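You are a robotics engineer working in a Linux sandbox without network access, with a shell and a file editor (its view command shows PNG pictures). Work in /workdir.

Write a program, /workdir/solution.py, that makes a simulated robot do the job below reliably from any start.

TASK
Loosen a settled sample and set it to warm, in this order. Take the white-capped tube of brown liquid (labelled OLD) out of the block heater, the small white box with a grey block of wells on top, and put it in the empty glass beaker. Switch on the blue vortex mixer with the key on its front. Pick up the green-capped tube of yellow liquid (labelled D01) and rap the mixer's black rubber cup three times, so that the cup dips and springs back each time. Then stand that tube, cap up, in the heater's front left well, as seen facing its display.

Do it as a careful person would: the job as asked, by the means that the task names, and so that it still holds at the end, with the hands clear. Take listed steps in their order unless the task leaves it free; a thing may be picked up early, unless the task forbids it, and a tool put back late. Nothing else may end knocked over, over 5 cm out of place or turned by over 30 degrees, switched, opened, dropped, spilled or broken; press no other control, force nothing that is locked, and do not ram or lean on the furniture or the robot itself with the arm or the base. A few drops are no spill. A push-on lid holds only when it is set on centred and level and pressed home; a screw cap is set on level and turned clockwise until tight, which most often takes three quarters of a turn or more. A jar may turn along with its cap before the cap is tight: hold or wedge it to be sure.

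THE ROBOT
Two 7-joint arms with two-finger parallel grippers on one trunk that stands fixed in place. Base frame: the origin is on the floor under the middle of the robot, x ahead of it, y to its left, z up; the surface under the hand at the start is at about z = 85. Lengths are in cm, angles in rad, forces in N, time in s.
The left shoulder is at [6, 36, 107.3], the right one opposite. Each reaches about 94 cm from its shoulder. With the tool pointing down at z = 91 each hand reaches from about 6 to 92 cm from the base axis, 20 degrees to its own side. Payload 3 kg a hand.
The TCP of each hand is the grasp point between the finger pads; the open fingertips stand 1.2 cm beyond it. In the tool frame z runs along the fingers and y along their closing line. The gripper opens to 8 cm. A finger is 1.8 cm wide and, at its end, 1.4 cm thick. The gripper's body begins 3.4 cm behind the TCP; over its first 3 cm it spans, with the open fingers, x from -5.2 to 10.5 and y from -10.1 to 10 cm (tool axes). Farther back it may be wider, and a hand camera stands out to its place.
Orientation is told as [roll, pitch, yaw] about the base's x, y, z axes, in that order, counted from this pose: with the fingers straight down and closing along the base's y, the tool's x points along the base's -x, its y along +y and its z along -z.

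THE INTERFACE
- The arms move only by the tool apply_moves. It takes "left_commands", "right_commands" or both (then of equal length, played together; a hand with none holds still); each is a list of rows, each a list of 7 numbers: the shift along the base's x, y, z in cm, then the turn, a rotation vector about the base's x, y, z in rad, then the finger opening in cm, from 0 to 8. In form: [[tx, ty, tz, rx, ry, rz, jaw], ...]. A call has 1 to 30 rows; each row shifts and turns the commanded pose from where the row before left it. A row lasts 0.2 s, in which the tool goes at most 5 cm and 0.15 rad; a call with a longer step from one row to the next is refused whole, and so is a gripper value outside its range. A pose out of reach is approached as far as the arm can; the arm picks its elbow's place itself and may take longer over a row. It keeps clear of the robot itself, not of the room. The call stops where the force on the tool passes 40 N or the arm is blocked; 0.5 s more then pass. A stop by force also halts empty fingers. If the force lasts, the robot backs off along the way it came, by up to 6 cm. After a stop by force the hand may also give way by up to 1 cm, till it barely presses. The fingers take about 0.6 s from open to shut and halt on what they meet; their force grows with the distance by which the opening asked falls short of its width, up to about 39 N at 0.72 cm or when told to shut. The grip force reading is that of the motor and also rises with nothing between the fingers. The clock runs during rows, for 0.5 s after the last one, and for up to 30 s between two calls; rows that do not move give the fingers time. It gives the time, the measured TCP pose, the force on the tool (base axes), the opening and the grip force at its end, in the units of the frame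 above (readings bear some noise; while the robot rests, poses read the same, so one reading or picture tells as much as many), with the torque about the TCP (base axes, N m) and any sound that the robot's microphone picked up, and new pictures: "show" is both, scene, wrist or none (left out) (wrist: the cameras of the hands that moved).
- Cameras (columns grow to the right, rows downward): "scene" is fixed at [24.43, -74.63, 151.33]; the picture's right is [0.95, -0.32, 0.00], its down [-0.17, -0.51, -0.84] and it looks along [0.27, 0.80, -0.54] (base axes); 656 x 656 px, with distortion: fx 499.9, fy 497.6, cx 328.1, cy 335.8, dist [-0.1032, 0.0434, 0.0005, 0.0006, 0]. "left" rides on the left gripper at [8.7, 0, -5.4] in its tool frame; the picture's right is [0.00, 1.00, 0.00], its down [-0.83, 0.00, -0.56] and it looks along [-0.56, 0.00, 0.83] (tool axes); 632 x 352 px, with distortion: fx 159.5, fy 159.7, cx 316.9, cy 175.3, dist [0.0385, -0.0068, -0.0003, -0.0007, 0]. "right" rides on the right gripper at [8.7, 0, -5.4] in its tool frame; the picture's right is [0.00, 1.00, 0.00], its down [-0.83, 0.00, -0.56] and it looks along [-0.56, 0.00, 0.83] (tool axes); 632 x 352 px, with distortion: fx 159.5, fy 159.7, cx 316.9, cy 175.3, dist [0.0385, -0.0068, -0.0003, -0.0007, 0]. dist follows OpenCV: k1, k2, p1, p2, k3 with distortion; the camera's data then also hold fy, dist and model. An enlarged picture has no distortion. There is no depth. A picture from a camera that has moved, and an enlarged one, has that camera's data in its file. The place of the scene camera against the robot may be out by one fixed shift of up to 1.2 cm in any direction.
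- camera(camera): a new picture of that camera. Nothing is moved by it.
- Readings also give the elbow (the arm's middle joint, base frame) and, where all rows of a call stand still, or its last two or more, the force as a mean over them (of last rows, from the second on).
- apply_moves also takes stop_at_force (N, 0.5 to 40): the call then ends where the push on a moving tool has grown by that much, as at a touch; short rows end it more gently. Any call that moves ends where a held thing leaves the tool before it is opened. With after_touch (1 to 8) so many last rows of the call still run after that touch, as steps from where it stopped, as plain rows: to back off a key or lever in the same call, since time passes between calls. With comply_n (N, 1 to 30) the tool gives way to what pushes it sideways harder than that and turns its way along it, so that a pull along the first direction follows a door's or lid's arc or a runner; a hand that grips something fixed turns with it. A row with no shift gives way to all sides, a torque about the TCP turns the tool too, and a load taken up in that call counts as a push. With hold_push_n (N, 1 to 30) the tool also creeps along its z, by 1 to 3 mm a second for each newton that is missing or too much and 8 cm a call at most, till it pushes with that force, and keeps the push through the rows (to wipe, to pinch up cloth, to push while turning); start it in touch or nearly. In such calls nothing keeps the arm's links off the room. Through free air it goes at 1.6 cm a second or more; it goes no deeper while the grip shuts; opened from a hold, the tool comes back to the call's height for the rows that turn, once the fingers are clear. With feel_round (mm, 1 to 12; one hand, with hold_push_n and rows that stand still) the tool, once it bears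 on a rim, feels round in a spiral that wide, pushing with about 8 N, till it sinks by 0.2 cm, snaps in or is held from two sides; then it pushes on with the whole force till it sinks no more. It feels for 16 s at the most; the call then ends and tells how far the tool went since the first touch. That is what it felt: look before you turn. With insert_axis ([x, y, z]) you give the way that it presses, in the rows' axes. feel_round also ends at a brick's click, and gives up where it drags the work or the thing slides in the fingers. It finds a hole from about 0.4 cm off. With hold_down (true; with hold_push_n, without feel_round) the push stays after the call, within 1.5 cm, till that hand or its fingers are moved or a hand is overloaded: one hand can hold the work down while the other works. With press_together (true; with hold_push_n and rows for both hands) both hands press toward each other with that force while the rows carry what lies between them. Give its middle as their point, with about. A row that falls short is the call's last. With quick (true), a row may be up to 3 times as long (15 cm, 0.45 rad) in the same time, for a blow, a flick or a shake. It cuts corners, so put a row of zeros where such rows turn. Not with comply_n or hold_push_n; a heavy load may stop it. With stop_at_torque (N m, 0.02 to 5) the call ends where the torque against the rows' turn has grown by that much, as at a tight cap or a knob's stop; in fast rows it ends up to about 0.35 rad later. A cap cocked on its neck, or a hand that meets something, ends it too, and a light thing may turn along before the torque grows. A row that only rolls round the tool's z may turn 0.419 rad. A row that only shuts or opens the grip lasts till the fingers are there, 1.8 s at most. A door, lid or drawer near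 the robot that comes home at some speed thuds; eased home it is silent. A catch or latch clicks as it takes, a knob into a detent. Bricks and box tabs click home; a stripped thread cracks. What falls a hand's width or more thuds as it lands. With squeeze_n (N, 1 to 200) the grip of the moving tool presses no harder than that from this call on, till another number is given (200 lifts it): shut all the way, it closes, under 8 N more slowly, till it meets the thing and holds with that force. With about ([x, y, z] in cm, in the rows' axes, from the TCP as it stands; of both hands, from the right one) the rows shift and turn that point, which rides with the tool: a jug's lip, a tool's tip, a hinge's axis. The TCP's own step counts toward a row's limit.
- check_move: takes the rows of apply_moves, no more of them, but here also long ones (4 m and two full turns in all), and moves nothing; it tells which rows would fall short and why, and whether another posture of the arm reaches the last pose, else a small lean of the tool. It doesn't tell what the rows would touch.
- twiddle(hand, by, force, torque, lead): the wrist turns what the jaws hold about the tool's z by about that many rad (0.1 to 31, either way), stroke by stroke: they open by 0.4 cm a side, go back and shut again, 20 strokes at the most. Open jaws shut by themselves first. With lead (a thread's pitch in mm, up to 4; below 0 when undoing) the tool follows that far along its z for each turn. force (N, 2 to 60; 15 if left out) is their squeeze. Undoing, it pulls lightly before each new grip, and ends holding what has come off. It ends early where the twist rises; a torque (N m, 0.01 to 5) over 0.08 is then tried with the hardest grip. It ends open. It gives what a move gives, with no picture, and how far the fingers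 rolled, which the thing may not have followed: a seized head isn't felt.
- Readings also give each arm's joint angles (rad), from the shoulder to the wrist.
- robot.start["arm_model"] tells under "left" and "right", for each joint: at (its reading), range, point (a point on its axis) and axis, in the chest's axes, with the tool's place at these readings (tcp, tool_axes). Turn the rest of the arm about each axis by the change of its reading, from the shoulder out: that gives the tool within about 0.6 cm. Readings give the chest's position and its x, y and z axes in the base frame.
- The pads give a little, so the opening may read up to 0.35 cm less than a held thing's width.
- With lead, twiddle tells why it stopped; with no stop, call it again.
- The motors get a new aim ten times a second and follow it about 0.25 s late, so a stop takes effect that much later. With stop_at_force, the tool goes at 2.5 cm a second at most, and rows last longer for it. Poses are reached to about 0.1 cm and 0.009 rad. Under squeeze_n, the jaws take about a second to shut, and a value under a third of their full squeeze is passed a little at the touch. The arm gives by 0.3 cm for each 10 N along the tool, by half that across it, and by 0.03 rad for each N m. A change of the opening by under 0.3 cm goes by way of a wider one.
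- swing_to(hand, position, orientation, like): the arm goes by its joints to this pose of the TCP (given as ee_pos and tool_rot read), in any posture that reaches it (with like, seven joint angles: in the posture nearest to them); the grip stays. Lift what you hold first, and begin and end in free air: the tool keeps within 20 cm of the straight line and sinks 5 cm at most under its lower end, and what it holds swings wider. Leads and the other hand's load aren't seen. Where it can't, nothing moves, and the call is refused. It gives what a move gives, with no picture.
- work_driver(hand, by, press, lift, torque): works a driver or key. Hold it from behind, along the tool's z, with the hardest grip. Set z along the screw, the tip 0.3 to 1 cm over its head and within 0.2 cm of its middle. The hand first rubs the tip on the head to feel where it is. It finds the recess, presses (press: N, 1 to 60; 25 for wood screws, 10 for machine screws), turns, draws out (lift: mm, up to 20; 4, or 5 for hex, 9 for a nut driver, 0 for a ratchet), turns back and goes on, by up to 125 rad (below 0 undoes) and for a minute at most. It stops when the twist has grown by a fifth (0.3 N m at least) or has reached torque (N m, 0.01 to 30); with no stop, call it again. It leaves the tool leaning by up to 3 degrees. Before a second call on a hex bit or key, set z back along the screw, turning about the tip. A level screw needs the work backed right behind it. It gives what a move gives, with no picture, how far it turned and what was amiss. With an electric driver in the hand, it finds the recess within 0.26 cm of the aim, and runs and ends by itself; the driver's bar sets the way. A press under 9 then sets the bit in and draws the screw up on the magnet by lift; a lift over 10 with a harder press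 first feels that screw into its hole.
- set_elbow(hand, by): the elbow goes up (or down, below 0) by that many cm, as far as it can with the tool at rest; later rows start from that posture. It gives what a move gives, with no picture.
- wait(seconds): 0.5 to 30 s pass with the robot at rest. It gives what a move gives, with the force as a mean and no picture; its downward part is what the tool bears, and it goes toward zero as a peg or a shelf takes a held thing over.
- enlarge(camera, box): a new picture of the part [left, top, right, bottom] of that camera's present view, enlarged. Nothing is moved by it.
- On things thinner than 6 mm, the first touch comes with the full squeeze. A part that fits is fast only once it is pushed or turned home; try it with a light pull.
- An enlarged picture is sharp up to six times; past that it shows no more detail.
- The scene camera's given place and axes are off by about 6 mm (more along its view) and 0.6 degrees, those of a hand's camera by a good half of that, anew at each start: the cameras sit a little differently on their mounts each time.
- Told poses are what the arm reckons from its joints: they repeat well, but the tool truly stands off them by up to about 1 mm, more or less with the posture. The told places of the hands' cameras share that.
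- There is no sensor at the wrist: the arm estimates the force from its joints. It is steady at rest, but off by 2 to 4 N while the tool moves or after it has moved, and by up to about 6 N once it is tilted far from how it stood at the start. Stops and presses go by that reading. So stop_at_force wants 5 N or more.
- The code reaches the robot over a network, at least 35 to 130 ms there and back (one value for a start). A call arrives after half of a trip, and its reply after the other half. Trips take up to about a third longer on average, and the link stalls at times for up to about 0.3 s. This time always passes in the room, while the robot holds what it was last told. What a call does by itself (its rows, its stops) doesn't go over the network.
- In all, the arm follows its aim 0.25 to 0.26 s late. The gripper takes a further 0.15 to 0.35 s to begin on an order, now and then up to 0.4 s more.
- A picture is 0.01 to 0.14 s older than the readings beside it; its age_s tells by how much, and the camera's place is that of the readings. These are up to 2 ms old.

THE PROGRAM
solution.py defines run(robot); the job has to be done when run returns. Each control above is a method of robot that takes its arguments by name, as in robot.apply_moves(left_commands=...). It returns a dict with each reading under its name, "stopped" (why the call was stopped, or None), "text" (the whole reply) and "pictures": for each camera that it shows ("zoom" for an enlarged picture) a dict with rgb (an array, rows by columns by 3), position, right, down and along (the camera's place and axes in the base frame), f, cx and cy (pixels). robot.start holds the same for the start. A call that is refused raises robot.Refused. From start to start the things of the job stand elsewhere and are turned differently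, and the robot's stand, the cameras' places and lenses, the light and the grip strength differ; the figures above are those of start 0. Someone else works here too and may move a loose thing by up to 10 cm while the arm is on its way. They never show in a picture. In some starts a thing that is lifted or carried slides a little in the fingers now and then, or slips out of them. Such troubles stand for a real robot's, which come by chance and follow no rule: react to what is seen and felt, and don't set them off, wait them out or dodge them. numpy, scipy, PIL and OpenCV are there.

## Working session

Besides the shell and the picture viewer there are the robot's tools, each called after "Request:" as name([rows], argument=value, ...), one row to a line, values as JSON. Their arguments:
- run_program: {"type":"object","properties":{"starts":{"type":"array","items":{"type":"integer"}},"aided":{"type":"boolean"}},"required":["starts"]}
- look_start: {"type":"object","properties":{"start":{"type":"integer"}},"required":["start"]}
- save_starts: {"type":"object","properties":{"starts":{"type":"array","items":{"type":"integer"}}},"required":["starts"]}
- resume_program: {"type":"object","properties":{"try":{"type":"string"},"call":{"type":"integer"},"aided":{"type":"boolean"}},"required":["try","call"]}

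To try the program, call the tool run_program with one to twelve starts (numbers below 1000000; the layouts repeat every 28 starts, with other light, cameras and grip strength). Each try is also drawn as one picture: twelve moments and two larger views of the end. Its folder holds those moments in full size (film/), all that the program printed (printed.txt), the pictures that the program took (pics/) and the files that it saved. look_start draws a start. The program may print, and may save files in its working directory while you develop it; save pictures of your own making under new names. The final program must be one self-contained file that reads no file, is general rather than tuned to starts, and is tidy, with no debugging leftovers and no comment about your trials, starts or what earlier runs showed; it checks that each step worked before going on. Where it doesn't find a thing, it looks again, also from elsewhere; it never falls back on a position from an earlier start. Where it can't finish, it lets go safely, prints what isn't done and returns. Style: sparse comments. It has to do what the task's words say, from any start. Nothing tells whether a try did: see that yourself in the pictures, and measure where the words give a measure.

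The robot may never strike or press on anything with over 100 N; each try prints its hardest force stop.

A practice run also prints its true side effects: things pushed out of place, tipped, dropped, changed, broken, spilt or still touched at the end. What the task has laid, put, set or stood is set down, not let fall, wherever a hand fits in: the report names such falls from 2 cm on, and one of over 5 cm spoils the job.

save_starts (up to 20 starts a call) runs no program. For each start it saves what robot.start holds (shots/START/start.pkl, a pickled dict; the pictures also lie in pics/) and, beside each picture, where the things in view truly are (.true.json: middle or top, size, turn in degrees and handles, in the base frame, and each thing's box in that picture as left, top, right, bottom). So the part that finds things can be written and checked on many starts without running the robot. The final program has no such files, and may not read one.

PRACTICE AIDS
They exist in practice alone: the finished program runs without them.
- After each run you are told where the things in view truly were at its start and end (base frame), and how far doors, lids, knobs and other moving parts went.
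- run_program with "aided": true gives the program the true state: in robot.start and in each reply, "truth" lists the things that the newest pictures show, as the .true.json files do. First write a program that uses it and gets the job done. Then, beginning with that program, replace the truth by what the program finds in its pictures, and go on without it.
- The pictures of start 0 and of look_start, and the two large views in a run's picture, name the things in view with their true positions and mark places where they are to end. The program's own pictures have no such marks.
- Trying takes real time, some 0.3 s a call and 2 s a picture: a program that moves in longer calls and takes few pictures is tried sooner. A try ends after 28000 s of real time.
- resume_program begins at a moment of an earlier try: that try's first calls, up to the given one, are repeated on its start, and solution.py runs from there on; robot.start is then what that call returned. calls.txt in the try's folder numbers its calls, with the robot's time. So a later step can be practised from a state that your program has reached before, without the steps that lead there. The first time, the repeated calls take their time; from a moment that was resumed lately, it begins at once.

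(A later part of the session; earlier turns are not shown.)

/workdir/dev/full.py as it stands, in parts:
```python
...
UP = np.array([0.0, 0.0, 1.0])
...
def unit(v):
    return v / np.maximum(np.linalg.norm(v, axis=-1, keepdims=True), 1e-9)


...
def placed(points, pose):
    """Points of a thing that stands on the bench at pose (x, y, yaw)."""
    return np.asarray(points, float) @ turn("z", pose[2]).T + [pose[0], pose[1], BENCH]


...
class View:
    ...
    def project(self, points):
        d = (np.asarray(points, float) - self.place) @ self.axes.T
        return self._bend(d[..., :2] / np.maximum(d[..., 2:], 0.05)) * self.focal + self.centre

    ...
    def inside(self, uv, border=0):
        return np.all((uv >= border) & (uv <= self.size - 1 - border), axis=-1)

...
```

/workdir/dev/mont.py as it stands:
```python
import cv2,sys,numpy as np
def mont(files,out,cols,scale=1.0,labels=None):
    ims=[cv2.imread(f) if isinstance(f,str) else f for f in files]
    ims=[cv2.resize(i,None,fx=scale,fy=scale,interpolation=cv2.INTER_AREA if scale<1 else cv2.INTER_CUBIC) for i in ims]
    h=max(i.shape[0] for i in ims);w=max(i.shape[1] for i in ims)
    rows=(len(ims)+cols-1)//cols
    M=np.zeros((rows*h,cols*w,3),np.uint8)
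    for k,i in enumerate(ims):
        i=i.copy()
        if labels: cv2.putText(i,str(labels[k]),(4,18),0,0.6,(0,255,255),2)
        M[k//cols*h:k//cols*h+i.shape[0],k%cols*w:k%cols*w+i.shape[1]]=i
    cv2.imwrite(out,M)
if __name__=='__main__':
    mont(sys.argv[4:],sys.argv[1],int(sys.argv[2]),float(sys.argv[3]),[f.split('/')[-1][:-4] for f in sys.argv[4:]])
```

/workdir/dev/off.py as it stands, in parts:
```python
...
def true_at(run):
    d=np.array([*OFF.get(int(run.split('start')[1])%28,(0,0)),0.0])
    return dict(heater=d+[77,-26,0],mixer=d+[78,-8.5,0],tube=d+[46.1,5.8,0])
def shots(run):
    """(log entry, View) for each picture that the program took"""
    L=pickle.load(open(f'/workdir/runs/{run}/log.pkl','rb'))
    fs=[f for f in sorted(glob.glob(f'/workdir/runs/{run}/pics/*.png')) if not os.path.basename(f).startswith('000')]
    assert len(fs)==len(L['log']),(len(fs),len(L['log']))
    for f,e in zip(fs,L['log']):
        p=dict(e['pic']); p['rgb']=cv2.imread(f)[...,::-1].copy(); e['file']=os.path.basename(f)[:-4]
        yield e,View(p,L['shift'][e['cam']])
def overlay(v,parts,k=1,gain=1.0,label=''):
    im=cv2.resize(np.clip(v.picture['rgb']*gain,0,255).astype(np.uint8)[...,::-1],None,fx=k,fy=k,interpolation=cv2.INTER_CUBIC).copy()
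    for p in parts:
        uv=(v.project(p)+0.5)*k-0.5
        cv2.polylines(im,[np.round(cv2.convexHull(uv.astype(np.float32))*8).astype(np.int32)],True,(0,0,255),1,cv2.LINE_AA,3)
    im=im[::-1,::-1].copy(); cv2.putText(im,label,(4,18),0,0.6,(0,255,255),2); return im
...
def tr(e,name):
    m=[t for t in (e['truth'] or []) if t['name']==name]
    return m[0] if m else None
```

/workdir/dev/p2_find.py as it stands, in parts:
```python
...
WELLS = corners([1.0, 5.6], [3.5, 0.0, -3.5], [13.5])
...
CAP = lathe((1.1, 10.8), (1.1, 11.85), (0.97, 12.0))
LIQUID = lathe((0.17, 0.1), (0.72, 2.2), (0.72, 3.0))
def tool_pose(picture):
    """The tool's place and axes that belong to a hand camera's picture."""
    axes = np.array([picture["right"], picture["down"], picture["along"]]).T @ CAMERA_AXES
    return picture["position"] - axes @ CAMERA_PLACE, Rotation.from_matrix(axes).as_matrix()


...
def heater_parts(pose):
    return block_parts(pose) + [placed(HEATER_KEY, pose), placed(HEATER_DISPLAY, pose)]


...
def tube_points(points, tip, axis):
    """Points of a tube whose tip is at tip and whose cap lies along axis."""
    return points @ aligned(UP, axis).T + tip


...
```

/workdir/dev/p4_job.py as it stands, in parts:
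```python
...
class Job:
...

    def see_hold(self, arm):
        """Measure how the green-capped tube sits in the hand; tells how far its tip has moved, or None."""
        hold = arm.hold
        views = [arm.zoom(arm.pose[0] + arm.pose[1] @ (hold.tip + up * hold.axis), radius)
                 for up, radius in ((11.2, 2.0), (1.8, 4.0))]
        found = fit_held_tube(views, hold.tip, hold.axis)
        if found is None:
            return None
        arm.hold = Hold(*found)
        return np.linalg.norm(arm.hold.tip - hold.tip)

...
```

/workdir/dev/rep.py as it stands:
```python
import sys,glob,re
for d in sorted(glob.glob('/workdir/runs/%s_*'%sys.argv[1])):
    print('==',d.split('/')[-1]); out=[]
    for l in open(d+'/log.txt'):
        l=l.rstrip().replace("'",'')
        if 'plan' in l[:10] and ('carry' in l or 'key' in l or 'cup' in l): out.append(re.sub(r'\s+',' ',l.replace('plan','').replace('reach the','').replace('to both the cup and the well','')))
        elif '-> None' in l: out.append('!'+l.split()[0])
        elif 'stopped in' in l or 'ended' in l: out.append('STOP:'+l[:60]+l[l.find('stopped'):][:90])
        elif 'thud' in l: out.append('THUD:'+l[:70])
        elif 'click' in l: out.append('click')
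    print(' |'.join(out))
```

Request:
run_program(starts=[24,5,4,20,21,7], aided=true)

```text
start 24: the program ran to its end; ended at 25 s after 24 calls; force stops 0; side effects: none; picture: runs/012_start24/film.png
truly, at the start (base frame, cm): waste tube middle [93.0, -7.5, 98.5], turned -90.0 degrees; lab beaker middle [63.2, -18.8, 89.7], turned -135.0 degrees; vortex mixer key middle [85.9, 6.5, 87.6], slid to -0.0 (shut 0.0, open 0.2); test tube middle [61.1, 20.8, 91.2], turned -90.0 degrees; vortex cup middle [93.0, 6.5, 95.5], slid to -0.0 (shut 0.0, open 0.3); front left heater well top [93.0, -7.5, 92.6], turned -90.0 degrees; tube cap middle [61.1, 20.8, 96.7], turned -90.0 degrees; bottle cap middle [68.0, -36.0, 97.6], turned -90.0 degrees; spray bottle trigger middle [63.3, -47.0, 107.5], turned to -0.0 degrees (shut 0.0, open 20.0); cell light button middle [75.9, 44.0, 114.0], slid to -0.0 (shut 0.0, open 0.2); tube cap middle [71.0, 24.9, 96.7], turned -118.0 degrees; tube cap middle [71.0, 31.2, 96.7], turned -140.0 degrees; waste bottle middle [68.0, -36.0, 91.7], turned -90.0 degrees; tube cap middle [93.0, -7.5, 104.0], turned -90.0 degrees; heater key middle [81.9, -15.7, 88.8], slid to -0.0 (shut 0.0, open 0.2); centrifuge start key middle [77.8, -39.5, 94.0], slid to -0.0 (shut 0.0, open 0.2)
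truly, at the end (base frame, cm): waste tube middle [93.0, -7.5, 98.5], turned -90.0 degrees; lab beaker middle [63.2, -18.8, 89.7], turned -135.0 degrees; vortex mixer key middle [85.9, 6.5, 87.6], slid to -0.0 (shut 0.0, open 0.2); test tube middle [61.1, 20.8, 91.2], turned -90.0 degrees; vortex cup middle [93.0, 6.5, 95.5], slid to -0.0 (shut 0.0, open 0.3); front left heater well top [93.0, -7.5, 92.6], turned -90.0 degrees; stirring rod middle [45.5, -5.0, 85.3], turned -84.0 degrees; tube cap middle [61.1, 20.8, 96.7], turned -90.0 degrees
truly, parts that move: vortex mixer key slides from 0 (shut) to 2 (open) mm: -0 at the start, -0 to -0 on the way, -0 at the end; vortex cup slides from 0 (shut) to 3 (open) mm: -0 at the start, -0 to -0 on the way, -0 at the end; spray bottle trigger turns from 0 (shut) to 20 (open) degrees: -0 at the start, -0 to -0 on the way, -0 at the end; cell light button slides from 0 (shut) to 2 (open) mm: -0 at the start, -0 to -0 on the way, -0 at the end; heater key slides from 0 (shut) to 2 (open) mm: -0 at the start, -0 to -0 on the way, -0 at the end; centrifuge start key slides from 0 (shut) to 2 (open) mm: -0 at the start, -0 to -0 on the way, -0 at the end; centrifuge stop key slides from 0 (shut) to 2 (open) mm: -0 at the start, -0 to -0 on the way, -0 at the end; centrifuge lid turns from 0 (shut) to 95 (open) degrees: -0 at the start, -0 to -0 on the way, -0 at the end
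stopped: Stuck('no hand can carry the OLD tube')
not done: ['put the OLD tube in the beaker', 'switch on the mixer', 'rap the cup three times', 'stand D01 in the front left well']

start 5: the program ran to its end; ended at 143 s after 133 calls; force stops 0; side effects: none; picture: runs/012_start5/film.png
truly, at the start (base frame, cm): waste tube middle [78.0, -22.5, 98.5], turned -90.0 degrees; lab beaker middle [53.8, -5.0, 89.7], turned 113.0 degrees; vortex mixer key middle [70.9, -8.5, 87.6], slid to -0.0 (shut 0.0, open 0.2); test tube middle [46.1, 5.8, 91.2], turned -90.0 degrees; vortex cup middle [78.0, -8.5, 95.5], slid to -0.0 (shut 0.0, open 0.3); front left heater well top [78.0, -22.5, 92.6], turned -90.0 degrees; tube cap middle [56.0, 16.2, 96.7], turned -140.0 degrees; tube cap middle [56.0, 9.9, 96.7], turned -118.0 degrees; tube cap middle [46.1, 5.8, 96.7], turned -90.0 degrees; tube cap middle [62.0, 14.1, 96.7], turned -136.0 degrees; tube cap middle [60.0, 5.8, 96.7], turned -43.0 degrees; empty tube middle [56.0, 16.2, 91.2], turned -140.0 degrees; empty tube middle [56.0, 9.9, 91.2], turned -118.0 degrees; balance tube middle [62.0, 14.1, 91.2], turned -136.0 degrees; empty tube middle [60.0, 5.8, 91.2], turned -43.0 degrees; test-tube rack middle [57.0, 11.0, 88.5], turned -90.0 degrees
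truly, at the end (base frame, cm): waste tube middle [53.6, -4.9, 91.3], turned -67.0 degrees; lab beaker middle [53.8, -4.9, 89.7], turned 113.0 degrees; vortex mixer key middle [70.9, -8.5, 87.6], slid to -0.0 (shut 0.0, open 0.2); test tube middle [78.0, -22.6, 98.5], turned -89.0 degrees; vortex cup middle [78.0, -8.5, 95.5], slid to -0.0 (shut 0.0, open 0.3); front left heater well top [78.0, -22.5, 92.6], turned -90.0 degrees; spray bottle trigger middle [48.3, -62.0, 107.5], turned to -0.0 degrees (shut 0.0, open 20.0); cell light button middle [60.9, 29.0, 114.0], slid to -0.0 (shut 0.0, open 0.2); bottle cap middle [53.0, -51.0, 97.6], turned -90.0 degrees; sponge middle [31.5, -49.5, 86.6]; waste bottle middle [53.0, -51.0, 91.7], turned -90.0 degrees; spray bottle middle [52.0, -62.0, 98.5], turned 0.0 degrees; tube cap middle [56.0, 16.2, 96.7], turned -140.0 degrees; stirring rod middle [30.5, -20.0, 85.3], turned -84.0 degrees
truly, parts that move: vortex mixer key slides from 0 (shut) to 2 (open) mm: -0 at the start, -0 to -0 on the way, -0 at the end; vortex cup slides from 0 (shut) to 3 (open) mm: -0 at the start, -0 to -0 on the way, -0 at the end; spray bottle trigger turns from 0 (shut) to 20 (open) degrees: -0 at the start, -0 to -0 on the way, -0 at the end; heater key slides from 0 (shut) to 2 (open) mm: -0 at the start, -0 to -0 on the way, -0 at the end; cell light button slides from 0 (shut) to 2 (open) mm: -0 at the start, -0 to -0 on the way, -0 at the end; centrifuge start key slides from 0 (shut) to 2 (open) mm: -0 at the start, -0 to -0 on the way, -0 at the end; centrifuge lid turns from 0 (shut) to 95 (open) degrees: -0 at the start, -0 to -0 on the way, -0 at the end; dispenser plunger slides from 0 (shut) to 28 (open) mm: -0 at the start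, -0 to -0 on the way, -0 at the end
not done: []

start 4: the program ran to its end; ended at 123 s after 107 calls; force stops 0; side effects: tube d01 is still touched; picture: runs/012_start4/film.png
truly, at the start (base frame, cm): waste tube middle [78.0, -22.5, 98.5], turned -90.0 degrees; lab beaker middle [54.8, -38.7, 89.7], turned -23.0 degrees; vortex mixer key middle [70.9, -8.5, 87.6], slid to -0.0 (shut 0.0, open 0.2); test tube middle [46.1, 5.8, 91.2], turned -90.0 degrees; vortex cup middle [78.0, -8.5, 95.5], slid to -0.0 (shut 0.0, open 0.3); front left heater well top [78.0, -22.5, 92.6], turned -90.0 degrees; tube cap middle [46.1, 5.8, 96.7], turned -90.0 degrees; cell light button middle [60.8, 29.0, 114.0], slid to -0.0 (shut 0.0, open 0.2); tube cap middle [56.0, 10.0, 96.7], turned -118.0 degrees; tube cap middle [56.0, 16.2, 96.7], turned -140.0 degrees; bottle cap middle [53.0, -51.0, 97.6], turned -90.0 degrees; tube cap middle [60.0, 5.8, 96.7], turned -43.0 degrees; spray bottle trigger middle [48.3, -62.0, 107.5], turned to -0.0 degrees (shut 0.0, open 20.0); tube cap middle [62.0, 14.1, 96.7], turned -136.0 degrees; empty tube middle [56.0, 10.0, 91.2], turned -118.0 degrees; empty tube middle [56.0, 16.2, 91.2], turned -140.0 degrees
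truly, at the end (base frame, cm): waste tube middle [55.1, -38.9, 91.3], turned -144.0 degrees; lab beaker middle [54.8, -38.8, 89.7], turned -23.0 degrees; vortex mixer key middle [70.9, -8.5, 87.6], slid to -0.0 (shut 0.0, open 0.2); test tube middle [40.6, -14.9, 118.1], turned -135.0 degrees; vortex cup middle [78.0, -8.5, 95.5], slid to -0.0 (shut 0.0, open 0.3); front left heater well top [78.0, -22.5, 92.6], turned -90.0 degrees; tube cap middle [42.4, -14.9, 123.3], turned -135.0 degrees; cell light button middle [60.8, 29.0, 114.0], slid to -0.0 (shut 0.0, open 0.2); tube cap middle [55.1, -38.9, 96.8], turned -144.0 degrees; tube cap middle [60.0, 5.8, 96.7], turned -43.0 degrees; tube cap middle [56.0, 10.0, 96.7], turned -118.0 degrees; stirring rod middle [30.5, -20.0, 85.3], turned -84.0 degrees; empty tube middle [60.0, 5.8, 91.2], turned -43.0 degrees; empty tube middle [56.0, 10.0, 91.2], turned -118.0 degrees; tube cap middle [56.0, 16.2, 96.7], turned -140.0 degrees; tube cap middle [62.0, 14.1, 96.7], turned -136.0 degrees
truly, parts that move: vortex mixer key slides from 0 (shut) to 2 (open) mm: -0 at the start, -0 to -0 on the way, -0 at the end; vortex cup slides from 0 (shut) to 3 (open) mm: -0 at the start, -0 to -0 on the way, -0 at the end; cell light button slides from 0 (shut) to 2 (open) mm: -0 at the start, -0 to -0 on the way, -0 at the end; spray bottle trigger turns from 0 (shut) to 20 (open) degrees: -0 at the start, -0 to -0 on the way, -0 at the end; centrifuge start key slides from 0 (shut) to 2 (open) mm: -0 at the start, -0 to -0 on the way, -0 at the end; centrifuge lid turns from 0 (shut) to 95 (open) degrees: -0 at the start, -0 to -0 on the way, -0 at the end; centrifuge stop key slides from 0 (shut) to 2 (open) mm: -0 at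 the start, -0 to -0 on the way, -0 at the end; heater key slides from 0 (shut) to 2 (open) mm: -0 at the start, -0 to -0 on the way, -0 at the end
stopped: Stuck('D01 does not go into the well')
not done: ['stand D01 in the front left well']

start 20: the program ran to its end; ended at 75 s after 66 calls; force stops 0; side effects: none; picture: runs/012_start20/film.png
truly, at the start (base frame, cm): waste tube middle [78.0, -2.5, 98.5], turned -90.0 degrees; lab beaker middle [56.9, -19.6, 89.7], turned 67.0 degrees; vortex mixer key middle [70.9, 11.5, 87.6], slid to -0.0 (shut 0.0, open 0.2); test tube middle [46.1, 25.8, 91.2], turned -90.0 degrees; vortex cup middle [78.0, 11.5, 95.5], slid to -0.0 (shut 0.0, open 0.3); front left heater well top [78.0, -2.5, 92.6], turned -90.0 degrees; tube cap middle [60.0, 25.8, 96.7], turned -43.0 degrees; cell light button middle [60.8, 49.0, 114.0], slid to -0.0 (shut 0.0, open 0.2); tube cap middle [62.0, 34.1, 96.7], turned -136.0 degrees; tube cap middle [56.0, 30.0, 96.7], turned -118.0 degrees; tube cap middle [56.0, 36.2, 96.7], turned -140.0 degrees; tube cap middle [46.1, 25.8, 96.7], turned -90.0 degrees; empty tube middle [60.0, 25.8, 91.2], turned -43.0 degrees; balance tube middle [62.0, 34.1, 91.2], turned -136.0 degrees; empty tube middle [56.0, 30.0, 91.2], turned -118.0 degrees; empty tube middle [56.0, 36.2, 91.2], turned -140.0 degrees
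truly, at the end (base frame, cm): waste tube middle [78.0, -2.5, 98.5], turned -90.0 degrees; lab beaker middle [56.9, -19.6, 89.7], turned 67.0 degrees; vortex mixer key middle [70.9, 11.5, 87.6], slid to -0.0 (shut 0.0, open 0.2); test tube middle [46.1, 25.8, 91.2], turned -90.0 degrees; vortex cup middle [78.0, 11.5, 95.5], slid to -0.0 (shut 0.0, open 0.3); front left heater well top [78.0, -2.5, 92.6], turned -90.0 degrees; spray bottle trigger middle [48.3, -42.0, 107.5], turned to -0.0 degrees (shut 0.0, open 20.0); bottle cap middle [53.0, -31.0, 97.6], turned -90.0 degrees; waste bottle middle [53.0, -31.0, 91.7], turned -90.0 degrees; spray bottle middle [52.0, -42.0, 98.5], turned 0.0 degrees; sponge middle [31.5, -29.5, 86.6]; centrifuge start key middle [62.8, -34.5, 94.0], slid to -0.0 (shut 0.0, open 0.2); centrifuge stop key middle [62.8, -38.8, 94.0], slid to -0.0 (shut 0.0, open 0.2); heater key middle [66.9, -10.7, 88.8], slid to -0.0 (shut 0.0, open 0.2); centrifuge lid middle [77.8, -31.0, 102.8], turned to -0.0 degrees (shut 0.0, open 95.0); stirring rod middle [30.5, 0.0, 85.3], turned -84.0 degrees
truly, parts that move: vortex mixer key slides from 0 (shut) to 2 (open) mm: -0 at the start, -0 to -0 on the way, -0 at the end; vortex cup slides from 0 (shut) to 3 (open) mm: -0 at the start, -0 to -0 on the way, -0 at the end; cell light button slides from 0 (shut) to 2 (open) mm: -0 at the start, -0 to -0 on the way, -0 at the end; spray bottle trigger turns from 0 (shut) to 20 (open) degrees: -0 at the start, -0 to -0 on the way, -0 at the end; centrifuge start key slides from 0 (shut) to 2 (open) mm: -0 at the start, -0 to -0 on the way, -0 at the end; centrifuge lid turns from 0 (shut) to 95 (open) degrees: -0 at the start, -0 to -0 on the way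, -0 at the end; centrifuge stop key slides from 0 (shut) to 2 (open) mm: -0 at the start, -0 to -0 on the way, -0 at the end; heater key slides from 0 (shut) to 2 (open) mm: -0 at the start, -0 to -0 on the way, -0 at the end
stopped: Stuck('the OLD tube could not be taken')
not done: ['put the OLD tube in the beaker', 'switch on the mixer', 'rap the cup three times', 'stand D01 in the front left well']

start 21: the program ran to its end; ended at 172 s after 142 calls; force stops 0; side effects: tube d01 is still touched; picture: runs/012_start21/film.png
truly, at the start (base frame, cm): waste tube middle [83.0, -17.5, 98.5], turned -90.0 degrees; lab beaker middle [50.8, -1.6, 89.7], turned -84.0 degrees; vortex mixer key middle [75.9, -3.5, 87.6], slid to -0.0 (shut 0.0, open 0.2); test tube middle [51.1, 10.8, 91.2], turned -90.0 degrees; vortex cup middle [83.0, -3.5, 95.5], slid to -0.0 (shut 0.0, open 0.3); front left heater well top [83.0, -17.5, 92.6], turned -90.0 degrees; tube cap middle [51.1, 10.8, 96.7], turned -90.0 degrees; tube cap middle [61.0, 14.9, 96.7], turned -118.0 degrees; cell light button middle [65.9, 34.0, 114.0], slid to -0.0 (shut 0.0, open 0.2); tube cap middle [61.0, 21.2, 96.7], turned -140.0 degrees; tube cap middle [65.0, 10.8, 96.7], turned -43.0 degrees; tube cap middle [67.0, 19.1, 96.7], turned -136.0 degrees; empty tube middle [61.0, 14.9, 91.2], turned -118.0 degrees; empty tube middle [61.0, 21.2, 91.2], turned -140.0 degrees; empty tube middle [65.0, 10.8, 91.2], turned -43.0 degrees; balance tube middle [67.0, 19.1, 91.2], turned -136.0 degrees
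truly, at the end (base frame, cm): waste tube middle [51.2, -1.7, 91.3], turned -66.0 degrees; lab beaker middle [50.8, -1.6, 89.7], turned -84.0 degrees; vortex mixer key middle [75.9, -3.5, 87.6], slid to -0.0 (shut 0.0, open 0.2); test tube middle [41.3, -15.1, 117.6], turned -136.0 degrees; vortex cup middle [83.0, -3.5, 95.5], slid to -0.0 (shut 0.0, open 0.3); front left heater well top [83.0, -17.5, 92.6], turned -90.0 degrees; tube cap middle [42.5, -15.1, 123.0], turned -136.0 degrees; tube cap middle [51.2, -1.7, 96.8], turned -66.0 degrees; cell light button middle [65.9, 34.0, 114.0], slid to -0.0 (shut 0.0, open 0.2); stirring rod middle [35.5, -15.0, 85.3], turned -84.0 degrees; bottle cap middle [58.0, -46.0, 97.6], turned -90.0 degrees; tube cap middle [65.0, 10.8, 96.7], turned -43.0 degrees; tube cap middle [61.0, 14.9, 96.7], turned -118.0 degrees; tube cap middle [61.0, 21.2, 96.7], turned -140.0 degrees
truly, parts that move: vortex mixer key slides from 0 (shut) to 2 (open) mm: -0 at the start, -0 to -0 on the way, -0 at the end; vortex cup slides from 0 (shut) to 3 (open) mm: -0 at the start, -0 to -0 on the way, -0 at the end; cell light button slides from 0 (shut) to 2 (open) mm: -0 at the start, -0 to -0 on the way, -0 at the end; heater key slides from 0 (shut) to 2 (open) mm: -0 at the start, -0 to -0 on the way, -0 at the end; spray bottle trigger turns from 0 (shut) to 20 (open) degrees: -0 at the start, -0 to -0 on the way, -0 at the end; centrifuge lid turns from 0 (shut) to 95 (open) degrees: -0 at the start, -0 to -0 on the way, -0 at the end; centrifuge start key slides from 0 (shut) to 2 (open) mm: -0 at the start, -0 to -0 on the way, -0 at the end; centrifuge stop key slides from 0 (shut) to 2 (open) mm: -0 at the start, -0 to -0 on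 the way, -0 at the end
stopped: Stuck('D01 does not go into the well')
not done: ['stand D01 in the front left well']

start 7: the program ran to its end; ended at 43 s after 54 calls; force stops 0; side effects: none; picture: runs/012_start7/film.png
truly, at the start (base frame, cm): waste tube middle [78.0, -22.5, 98.5], turned -90.0 degrees; lab beaker middle [51.4, -41.1, 89.7], turned -39.0 degrees; vortex mixer key middle [70.9, -8.5, 87.6], slid to -0.0 (shut 0.0, open 0.2); test tube middle [46.1, 5.8, 91.2], turned -90.0 degrees; vortex cup middle [78.0, -8.5, 95.5], slid to -0.0 (shut 0.0, open 0.3); front left heater well top [78.0, -22.5, 92.6], turned -90.0 degrees; cell light button middle [60.8, 29.0, 114.0], slid to -0.0 (shut 0.0, open 0.2); tube cap middle [46.1, 5.8, 96.7], turned -90.0 degrees; tube cap middle [56.0, 10.0, 96.7], turned -118.0 degrees; tube cap middle [56.0, 16.2, 96.7], turned -140.0 degrees; tube cap middle [60.0, 5.8, 96.7], turned -43.0 degrees; tube cap middle [62.0, 14.1, 96.7], turned -136.0 degrees; bottle cap middle [53.0, -51.0, 97.6], turned -90.0 degrees; tube cap middle [78.0, -22.5, 104.0], turned -90.0 degrees; empty tube middle [56.0, 10.0, 91.2], turned -118.0 degrees; spray bottle trigger middle [48.3, -62.0, 107.5], turned to -0.0 degrees (shut 0.0, open 20.0)
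truly, at the end (base frame, cm): waste tube middle [78.0, -22.5, 98.5], turned -90.0 degrees; lab beaker middle [51.4, -41.1, 89.7], turned -39.0 degrees; vortex mixer key middle [70.9, -8.5, 87.6], slid to -0.0 (shut 0.0, open 0.2); test tube middle [46.1, 5.8, 91.2], turned -90.0 degrees; vortex cup middle [78.0, -8.5, 95.5], slid to -0.0 (shut 0.0, open 0.3); front left heater well top [78.0, -22.5, 92.6], turned -90.0 degrees; cell light button middle [60.8, 29.0, 114.0], slid to -0.0 (shut 0.0, open 0.2); tube cap middle [46.1, 5.8, 96.7], turned -90.0 degrees; stirring rod middle [30.5, -20.0, 85.3], turned -84.0 degrees; tube cap middle [60.0, 5.8, 96.7], turned -43.0 degrees; tube cap middle [56.0, 10.0, 96.7], turned -118.0 degrees; tube cap middle [56.0, 16.2, 96.7], turned -140.0 degrees; empty tube middle [60.0, 5.8, 91.2], turned -43.0 degrees; empty tube middle [56.0, 10.0, 91.2], turned -118.0 degrees
truly, parts that move: vortex mixer key slides from 0 (shut) to 2 (open) mm: -0 at the start, -0 to -0 on the way, -0 at the end; vortex cup slides from 0 (shut) to 3 (open) mm: -0 at the start, -0 to -0 on the way, -0 at the end; cell light button slides from 0 (shut) to 2 (open) mm: -0 at the start, -0 to -0 on the way, -0 at the end; spray bottle trigger turns from 0 (shut) to 20 (open) degrees: -0 at the start, -0 to -0 on the way, -0 at the end; heater key slides from 0 (shut) to 2 (open) mm: -0 at the start, -0 to -0 on the way, -0 at the end; centrifuge lid turns from 0 (shut) to 95 (open) degrees: -0 at the start, -0 to -0 on the way, -0 at the end; centrifuge start key slides from 0 (shut) to 2 (open) mm: -0 at the start, -0 to -0 on the way, -0 at the end; dispenser plunger slides from 0 (shut) to 28 (open) mm: -0 at the start, -0 to -0 on the way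, -0 at the end
stopped: Stuck('the heater is not to be found')
not done: ['put the OLD tube in the beaker', 'switch on the mixer', 'rap the cup three times', 'stand D01 in the front left well']
```

```bash
cd /workdir; python3 dev/rep.py 012 | cut -c1-700; for s in 4 5 20 21 7; do echo == $s; grep -B1 -E "fit_wells|fit_heater" runs/012_start$s/log.txt | grep fit_outlines | cut -c20-140 | head -5; done
```

```text
== 012_start20
 carry the OLD tube 0.91 left [-0.64, 0.0, -0.77] -28.08 |!fit_wells |!fit_wells |!fit_wells
== 012_start21
 carry the OLD tube 0.01 right [-0.5, 0.0, -0.87] 13.74 |!fit_wells | mixers key 3.61 left | mixers key 3.81 [74.13, -4.0, 88.38, -0.0, -24.0, -19.77] |click | carry D01 1.59 right [-0.42, 0.0, -0.91] | cup 0.0 22.89 0 |click |click |click |!fit_wells |!fit_wells |!fit_wells |!fit_wells |!fit_wells |!fit_wells
== 012_start24

== 012_start4
 carry the OLD tube 1.0 right [-0.5, 0.0, -0.87] 10.65 |STOP:36 47.8 r [lower, put_in_beaker] 6 [55.01, -38.97, 94.79] F stopped in row 6 (right hand): the force on the tool changed by as much as was asked; the  | mixers key 3.57 left | mixers key 3.57 [68.67, -9.08, 88.11, 14.0, -24.0, -30.58] |click | carry D01 0.0 right [-0.5, 0.0, -0.87] | cup 0.0 20.93 0 |click |click |click |!fit_held_tube |!fit_held_tube |!fit_held_tube |!fit_wells |!fit_wells |!fit_wells
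== 012_start5
 carry the OLD tube 0.01 right [-0.5, 0.0, -0.87] 10.6 | mixers key 3.94 right | mixers key 5.45 [69.19, -7.81, 88.43, -7.0, -16.0, 20.22] |click | carry D01 0.8 right [-0.5, 0.0, -0.87] | cup 0.0 20.93 0 |click |click |click |!fit_held_tube |!fit_wells |!fit_held_tube |!fit_wells |!fit_wells
== 012_start7

== 4
 [77.02, -26.19, 0.24] [0.19, 1.0, 0.88, 0.85, 1.0, 0.33, 0.48]
 [77.0, -26.19, 0.05] [0.71, 1.0, 0.67, 0.29, 1.0, 0.29, 0.5]
 [76.95, -26.21, 0.08] [0.73, 1.0, 0.81, 0.38, 1.0, 0.29, 0.42]
 [76.99, -26.19, 0.09] [0.73, 1.0, 0.75, 0.35, 1.0, 0.33, 0.54]
 [76.91, -26.21, 0.06] [0.81, 1.0, 1.0, 0.38, 1.0, 0.35, 0.35]
== 5
 [77.07, -26.01, 0.16] [0.23, 1.0, 0.92, 0.85, 1.0, 0.27, 0.67]
 [77.0, -26.02, -0.04] [1.0, 1.0, 1.0, 0.38, 1.0, 0.31, 0.33]
 [77.0, -26.0, -0.07] [1.0, 1.0, 1.0, 0.33, 1.0, 0.31, 0.33]
 [77.0, -25.99, -0.09] [1.0, 1.0, 0.96, 0.31, 1.0, 0.29, 0.35]
 [76.97, -26.01, -0.06] [1.0, 1.0, 1.0, 0.25, 1.0, 0.31, 0.56]
== 20
 [76.98, -5.97, -0.25] [0.38, 1.0, 1.0, 1.0, 0.88, 0.23, 0.29]
 [76.97, -5.92, -0.28] [0.46, 1.0, 0.96, 1.0, 0.73, 0.23, 0.38]
 [76.95, -5.87, -0.26] [0.48, 0.98, 0.92, 1.0, 0.71, 0.23, 0.38]
== 21
 [81.58, -21.0, 0.48] [0.4, 1.0, 1.0, 0.77, 0.6, 0.29, 0.35]
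 [81.6, -20.95, 0.49] [0.4, 1.0, 1.0, 0.83, 0.65, 0.25, 0.42]
 [81.68, -20.99, 0.15] [1.0, 1.0, 1.0, 0.35, 0.62, 0.25, 0.27]
 [81.67, -20.98, 0.16] [1.0, 1.0, 1.0, 0.35, 0.6, 0.21, 0.25]
 [81.7, -20.98, 0.16] [1.0, 1.0, 1.0, 0.46, 0.69, 0.23, 0.25]
== 7
```

```bash
cd /workdir; cat > dev/t.py <<'E'
from off import *
ims=[]
for r in ('012_start4','012_start5','012_start20','012_start21','012_start7'):
    T=true_at(r)
    S=[(e,v) for e,v in shots(r) if 'see_wells' in e['who'][:2]] or [(e,v) for e,v in shots(r) if 'spot' in e['who'][:2] and v.inside(v.project(placed(WELLS,T['heater']))).all()]
    for e,v in (S[:2]+S[-1:]):
        ims.append(overlay(v,heater_parts(T['heater']),0.8,1.2,r+e['file']))
mont(ims,'m.png',3)
E
cd dev; python3 t.py
```

```text
(no output)
```

View /workdir/dev/m.png

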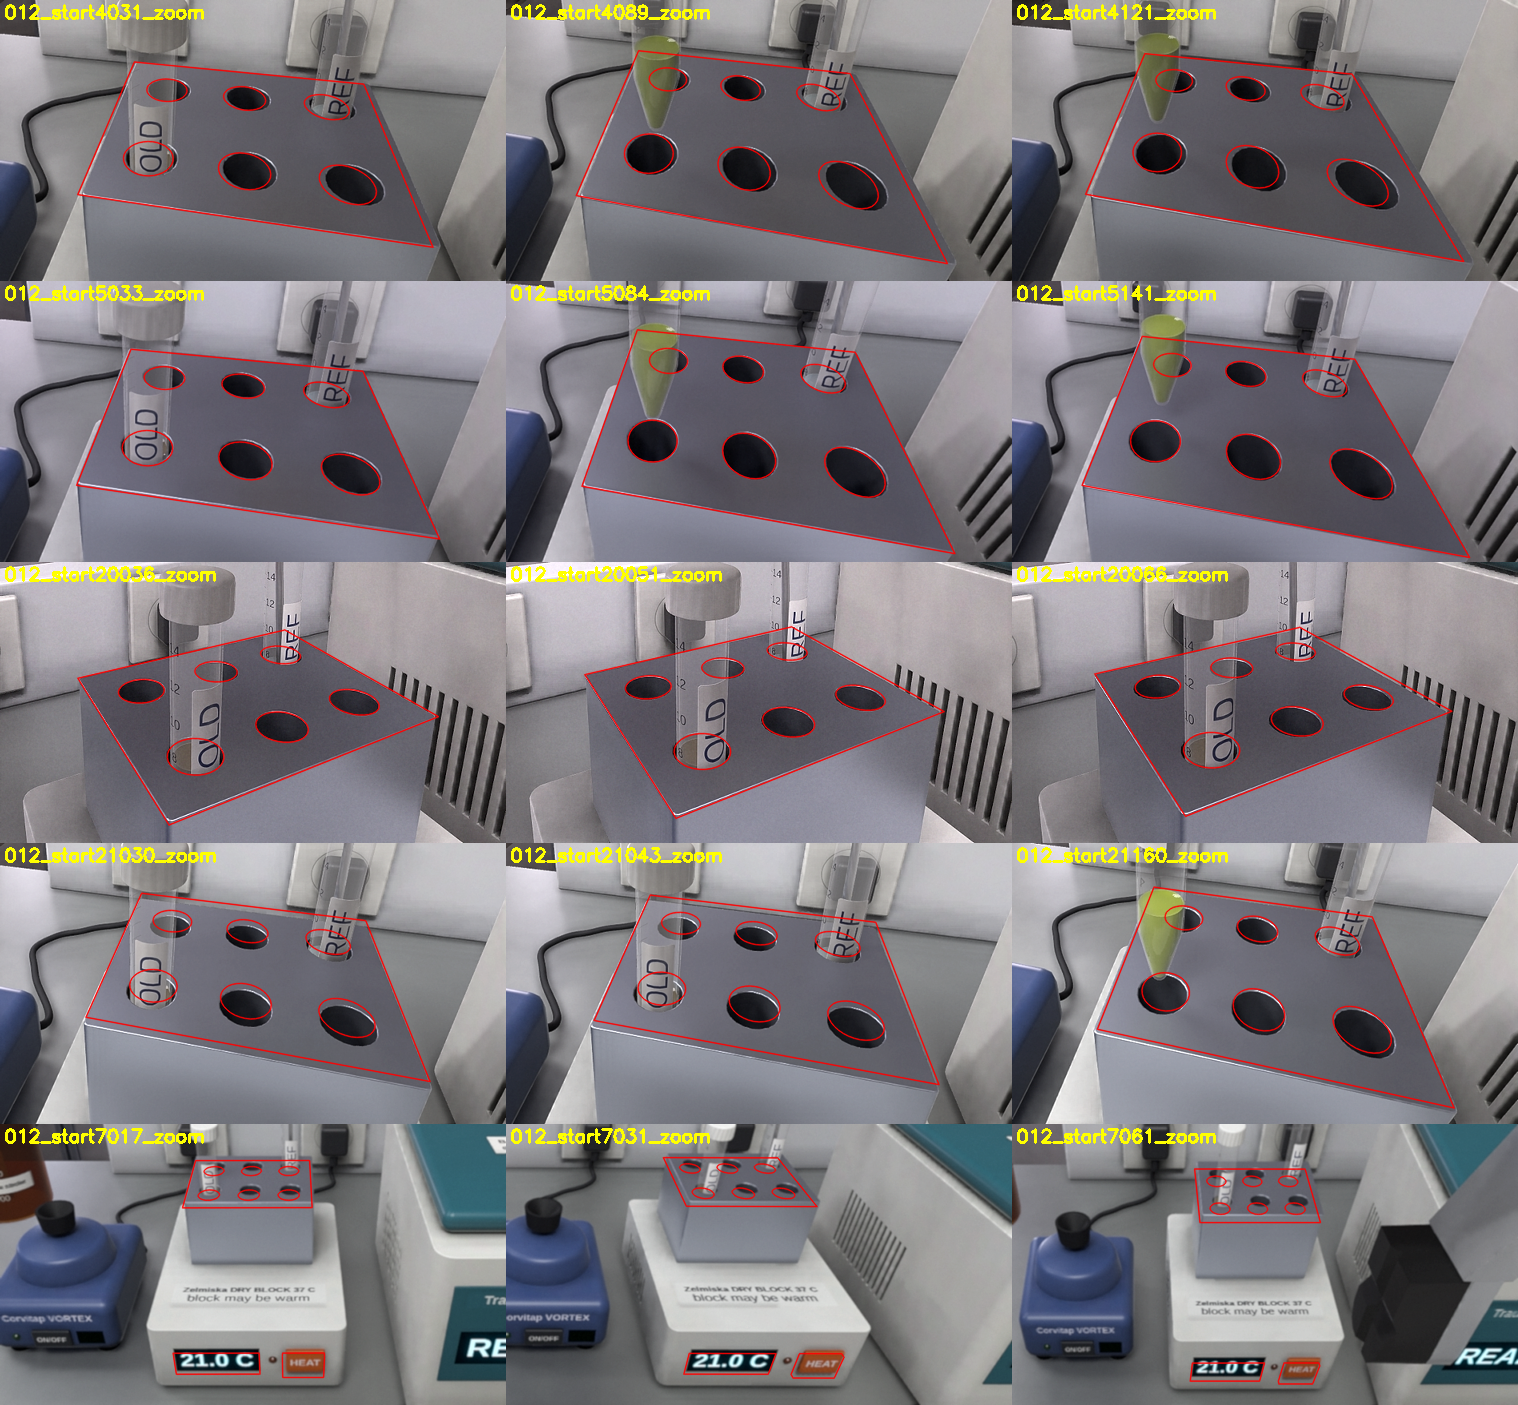

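```bash
cd /workdir; for s in 4 5 21; do echo == $s; grep -B1 -E "fit_held_tube|fit_cup" runs/012_start$s/log.txt | grep -v '^--' | cut -c5-110 | paste - - | head -9; done; cat > dev/t.py <<'E'
from off import *
ims=[]
for r,ks in (('012_start4',(0,1)),('012_start5',(0,1,-1)),('012_start21',(1,))):
    S=[(e,v) for e,v in shots(r) if 'see_hold' in e['who'][:2]]
    S=list(zip(S[::2],S[1::2]))
    for k in ks:
      for e,v in S[k]:
        t=tr(e,'test tube'); cap=min([c for c in e['truth'] if c['name']=='tube cap'] or [t],key=lambda c:np.linalg.norm(np.subtract(c['centre'],t['centre'])))
        ax=unit(np.subtract(cap['centre'],t['centre'])) if cap is not t else UP; tip=np.array(t['centre'])-5.9*ax
        ims.append(overlay(v,[tube_points(p,tip,ax) for p in (CAP,LIQUID)],0.6,1.3,r+e['file']))
mont(ims,'m.png',4)
E
cd dev; python3 t.py
```

```text
== 4
fit_outlines -> [1.45, -0.16, 0.47, 0.53, 0.02] [0.5, 0.88]	fit_held_tube -> [5.16, 0.04, 7.43] [-0.52, -0.0, -0.85]
fit_outlines -> [77.99, -8.68] [0.65]	fit_cup -> [77.99, -8.68, -0.66]
fit_outlines -> [6.6, -0.52, 0.1, -0.52, -0.05] [0.42, 0.83]	fit_held_tube -> [5.51, 0.06, 7.03] [-0.62, -0.01, -0.79]
fit_outlines -> [0.0, 0.0, -0.0, 0.0, 0.0] [0.4, 0.96]	fit_held_tube -> None
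fit_outlines -> [0.0, 0.0, -0.0, 0.0, 0.0] [0.4, 0.98]	fit_held_tube -> None
fit_outlines -> [-0.0, -0.0, -0.0, -0.0, -0.0] [0.38, 0.96]	fit_held_tube -> None
fit_outlines -> [-3.78, 0.48, -0.13, 0.34, 0.04] [0.46, 0.77]	fit_held_tube -> [5.39, 0.04, 7.28] [-0.56, -0.0, -0.83]
fit_outlines -> [0.0, 0.0, -0.0, 0.0, 0.0] [0.48, 0.69]	fit_held_tube -> [5.39, 0.04, 7.28] [-0.56, -0.0, -0.83]
== 5
fit_outlines -> [-4.21, 0.47, 0.46, 1.1, 0.09] [0.42, 0.69]	fit_held_tube -> [4.92, 0.02, 7.66] [-0.44, 0.01, -0.9]
fit_outlines -> [77.94, -8.52] [0.77]	fit_cup -> [77.94, -8.52, -0.21]
fit_outlines -> [0.0, 0.0, -0.0, 0.0, 0.0] [0.17, 0.42]	fit_held_tube -> None
fit_outlines -> [0.0, 0.0, -0.0, -0.0, -0.0] [0.19, 0.46]	fit_held_tube -> None
fit_outlines -> [6.3, -0.81, -0.03, -0.58, -0.09] [0.67, 0.77]	fit_held_tube -> [5.26, 0.04, 7.4] [-0.53, -0.0, -0.85]
fit_outlines -> [0.16, -0.08, 0.02, -0.04, -0.0] [0.65, 0.83]	fit_held_tube -> [5.23, 0.05, 7.39] [-0.53, -0.01, -0.85]
== 21
fit_outlines -> [1.58, 0.01, 0.25, 0.15, 0.01] [0.62, 0.77]	fit_held_tube -> [4.28, 0.01, 8.2] [-0.45, 0.0, -0.89]
fit_outlines -> [82.62, -3.51] [0.83]	fit_cup -> [82.62, -3.51, 0.03]
fit_outlines -> [0.0, 0.0, -0.0, 0.0, 0.0] [0.58, 0.58]	fit_held_tube -> [4.28, 0.01, 8.2] [-0.45, 0.0, -0.89]
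fit_outlines -> [0.0, -0.0, -0.0, 0.0, -0.0] [0.58, 0.52]	fit_held_tube -> [4.28, 0.01, 8.2] [-0.45, 0.0, -0.89]
fit_outlines -> [0.0, 0.0, -0.0, 0.0, 0.0] [0.6, 0.58]	fit_held_tube -> [4.28, 0.01, 8.2] [-0.45, 0.0, -0.89]
fit_outlines -> [0.0, 0.0, -0.0, 0.0, 0.0] [0.6, 0.6]	fit_held_tube -> [4.28, 0.01, 8.2] [-0.45, 0.0, -0.89]
fit_outlines -> [0.0, -0.0, -0.0, 0.0, 0.0] [0.58, 0.62]	fit_held_tube -> [4.28, 0.01, 8.2] [-0.45, 0.0, -0.89]
fit_outlines -> [0.0, 0.0, -0.0, 0.0, 0.0] [0.6, 0.6]	fit_held_tube -> [4.28, 0.01, 8.2] [-0.45, 0.0, -0.89]
```

View /workdir/dev/m.png

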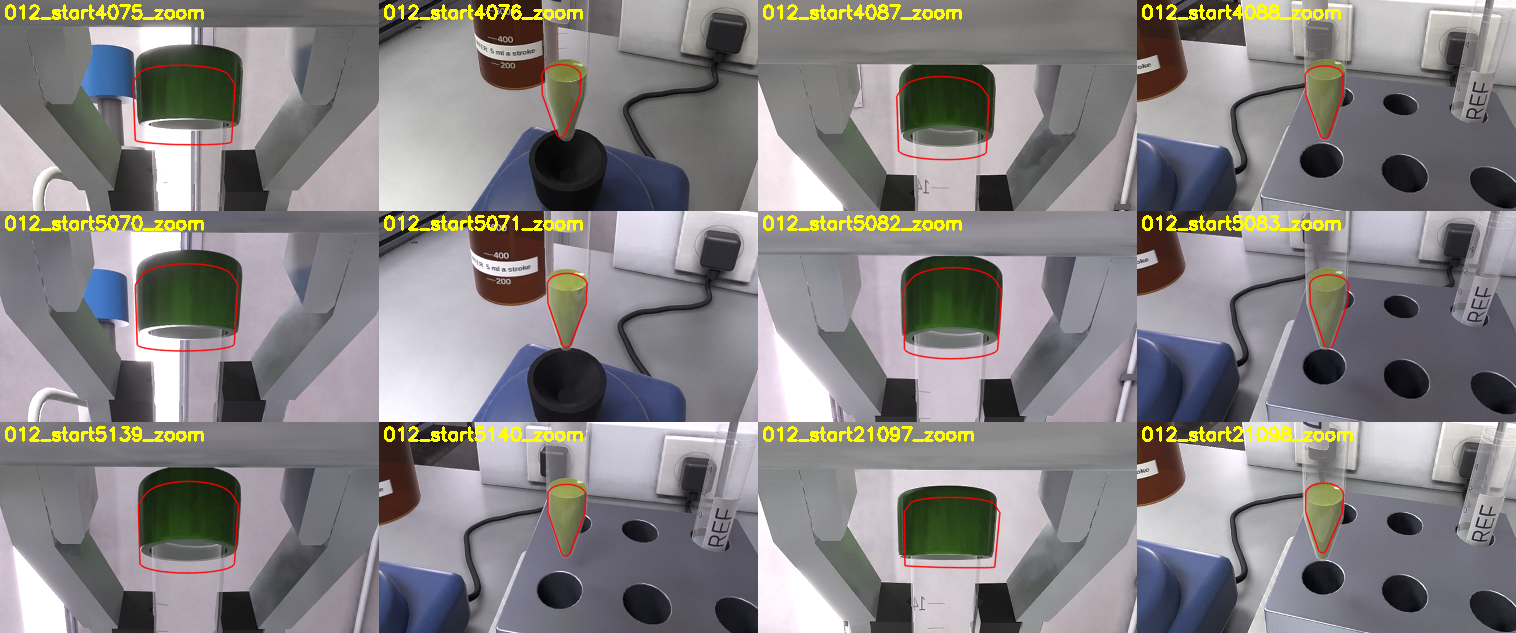

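```bash
cd /workdir; cat >> dev/off.py <<'E'
def true_hold(e,v,name='test tube'):
    t=tr(e,name); cap=min([c for c in e['truth'] if c['name']=='tube cap'] or [t],key=lambda c:np.linalg.norm(np.subtract(c['centre'],t['centre'])))
    if cap is t or np.linalg.norm(np.subtract(cap['centre'],t['centre']))>6: return None
    ax=unit(np.subtract(cap['centre'],t['centre'])); tip=np.array(t['centre'])-5.9*ax
    p,R=tool_pose(v.picture); return (tip-p)@R, ax@R
E
cat > dev/t.py <<'E'
from off import *
for r in ('010_start0','012_start4','012_start5','012_start21'):
    S=[(e,v) for e,v in shots(r) if 'see_hold' in e['who'][:2]]
    for e,v in S[::2][:4]:
        h=true_hold(e,v); print(r,e['who'][2],h,-h[0]@h[1], np.cross(h[0],h[1])[1], tr(e,'test tube')['tilt'], tool_pose(v.picture)[0])
print([c for c in e['truth'] if c['name'] in('tube cap','test tube')][:3])
E
cd dev; python3 t.py; sed -n '/plan reach D01/,/plan reach the well/p' ../runs/012_start4/log.txt | grep " r \[" | cut -c1-130 | sed "s/'//g"
```

```text
010_start0 rap (array([ 4.87, -0.08,  8.51]), array([-0.49,  0.  , -0.87])) 9.8075474809381 0.09618990656782778 1 [ 77.9   -8.33 107.61]
010_start0 stand_in_well (array([ 5.27, -0.09,  8.1 ]), array([-0.53, -0.  , -0.85])) 9.666186182400008 0.13497861875560258 0 [ 77.91 -22.38 109.47]
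012_start4 rap (array([4.89, 0.28, 8.24]), array([-0.49, -0.02, -0.87])) 9.577144089294649 0.21331523927867835 0 [ 77.85  -8.71 107.68]
012_start4 stand_in_well (array([5.33, 0.23, 7.56]), array([-0.55, -0.01, -0.83])) 9.253678797639742 0.27679200733672626 2 [ 78.52 -22.67 109.14]
012_start4 stand_in_well (array([5.25, 0.22, 7.66]), array([-0.54, -0.01, -0.84])) 9.278663328664846 0.2623637886135306 4 [ 78.07 -22.62 108.89]
012_start4 stand_in_well (array([5.41, 0.11, 7.51]), array([-0.56,  0.  , -0.83])) 9.25376613335902 0.2955723649007904 4 [ 77.87 -22.68 108.97]
012_start5 rap (array([5.04, 0.04, 8.01]), array([-0.5 , -0.  , -0.87])) 9.455589894400008 0.3535853810317251 0 [ 78.14  -8.41 107.86]
012_start5 stand_in_well (array([5.15, 0.08, 7.61]), array([-0.53, -0.01, -0.85])) 9.182212782288007 0.3271127776636886 6 [ 79.17 -22.42 109.03]
012_start5 stand_in_well (array([5.25, 0.12, 7.59]), array([-0.53, -0.01, -0.85])) 9.219204521894362 0.4155640351638885 6 [ 79.57 -22.43 109.06]
012_start5 stand_in_well (array([ 5.24, -0.06,  7.58]), array([-0.54,  0.  , -0.84])) 9.203197515801225 0.3436339606127543 6 [ 79.49 -22.43 109.04]
012_start21 rap (array([ 4.01, -0.23,  8.6 ]), array([-0.43,  0.01, -0.9 ])) 9.490871503792713 -0.05701160867858723 1 [ 83.1   -3.45 107.69]
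012_start21 stand_in_well (array([4.13, 0.06, 8.42]), array([-0.45, -0.02, -0.9 ])) 9.375424371841628 -0.053496256781768725 1 [ 82.62 -17.48 109.38]
012_start21 stand_in_well (array([ 4.1 , -0.09,  8.38]), array([-0.44,  0.  , -0.9 ])) 9.333874707999994 -0.046328402147162606 1 [ 82.94 -17.25 109.13]
012_start21 stand_in_well (array([ 4.32, -0.02,  8.36]), array([-0.46, -0.  , -0.89])) 9.411152113091648 -0.012299475803241311 1 [ 82.83 -17.14 109.21]
[{'name': 'test tube', 'centre': [82.8, -17.2, 105.7], 'size': [1.7, 1.7, 11.8], 'yaw': -123.0, 'tilt': 1, 'foot_top_z': [99.8, 111.7]}, {'name': 'tube cap', 'centre': [82.9, -17.2, 111.3], 'size': [2.2, 2.2, 1.2], 'yaw': -123.0, 'tilt': 1, 'foot_top_z': [110.7, 111.9]}]
53 82.1 r [go, travel] 17 [44.3, 4.36, 102.6] F [-3.0, -0.1, -2.4] o 3.96 0.0   []
55 83.1 r [go, grasp] 2 [44.73, 4.31, 98.7] F [-2.3, -0.2, -2.3] o 3.96 0.0   []
56 84.3 r [go, grasp] 3 [46.38, 5.91, 94.84] F [-1.8, -1.6, -2.2] o 3.96 0.0   []
57 85.8 r [grip, grasp, take_sample] 1 [46.37, 5.92, 94.84] F [-2.0, -1.5, -2.1] o 1.6 24.5   []
58 88.2 r [go, grasp] 9 [46.32, 5.92, 108.34] F [-2.6, 1.0, -3.7] o 1.6 24.0   []
59 91.5 r [go, travel] 12 [77.8, -8.65, 107.7] F [0.9, 0.7, -3.6] o 1.6 24.7   []
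63 92.8 r [go, rap] 1 [78.44, -8.48, 105.94] F [-0.9, 0.7, -4.2] o 1.6 24.9   []
65 94.4 r [rap, work, run] 4 [78.44, -8.45, 105.95] F [-1.8, 0.1, -3.2] o 1.59 25.1 click  
66 95.7 r [rap, work, run] 4 [78.44, -8.49, 105.9] F [-1.3, -0.4, -4.0] o 1.59 24.6 click  
67 97.2 r [rap, work, run] 4 [78.42, -8.44, 106.01] F [-0.9, -0.6, -2.5] o 1.59 24.5 click  
68 98.0 r [go, rap] 1 [78.53, -8.51, 107.23] F [-1.2, 0.3, -3.3] o 1.59 24.8   []
```

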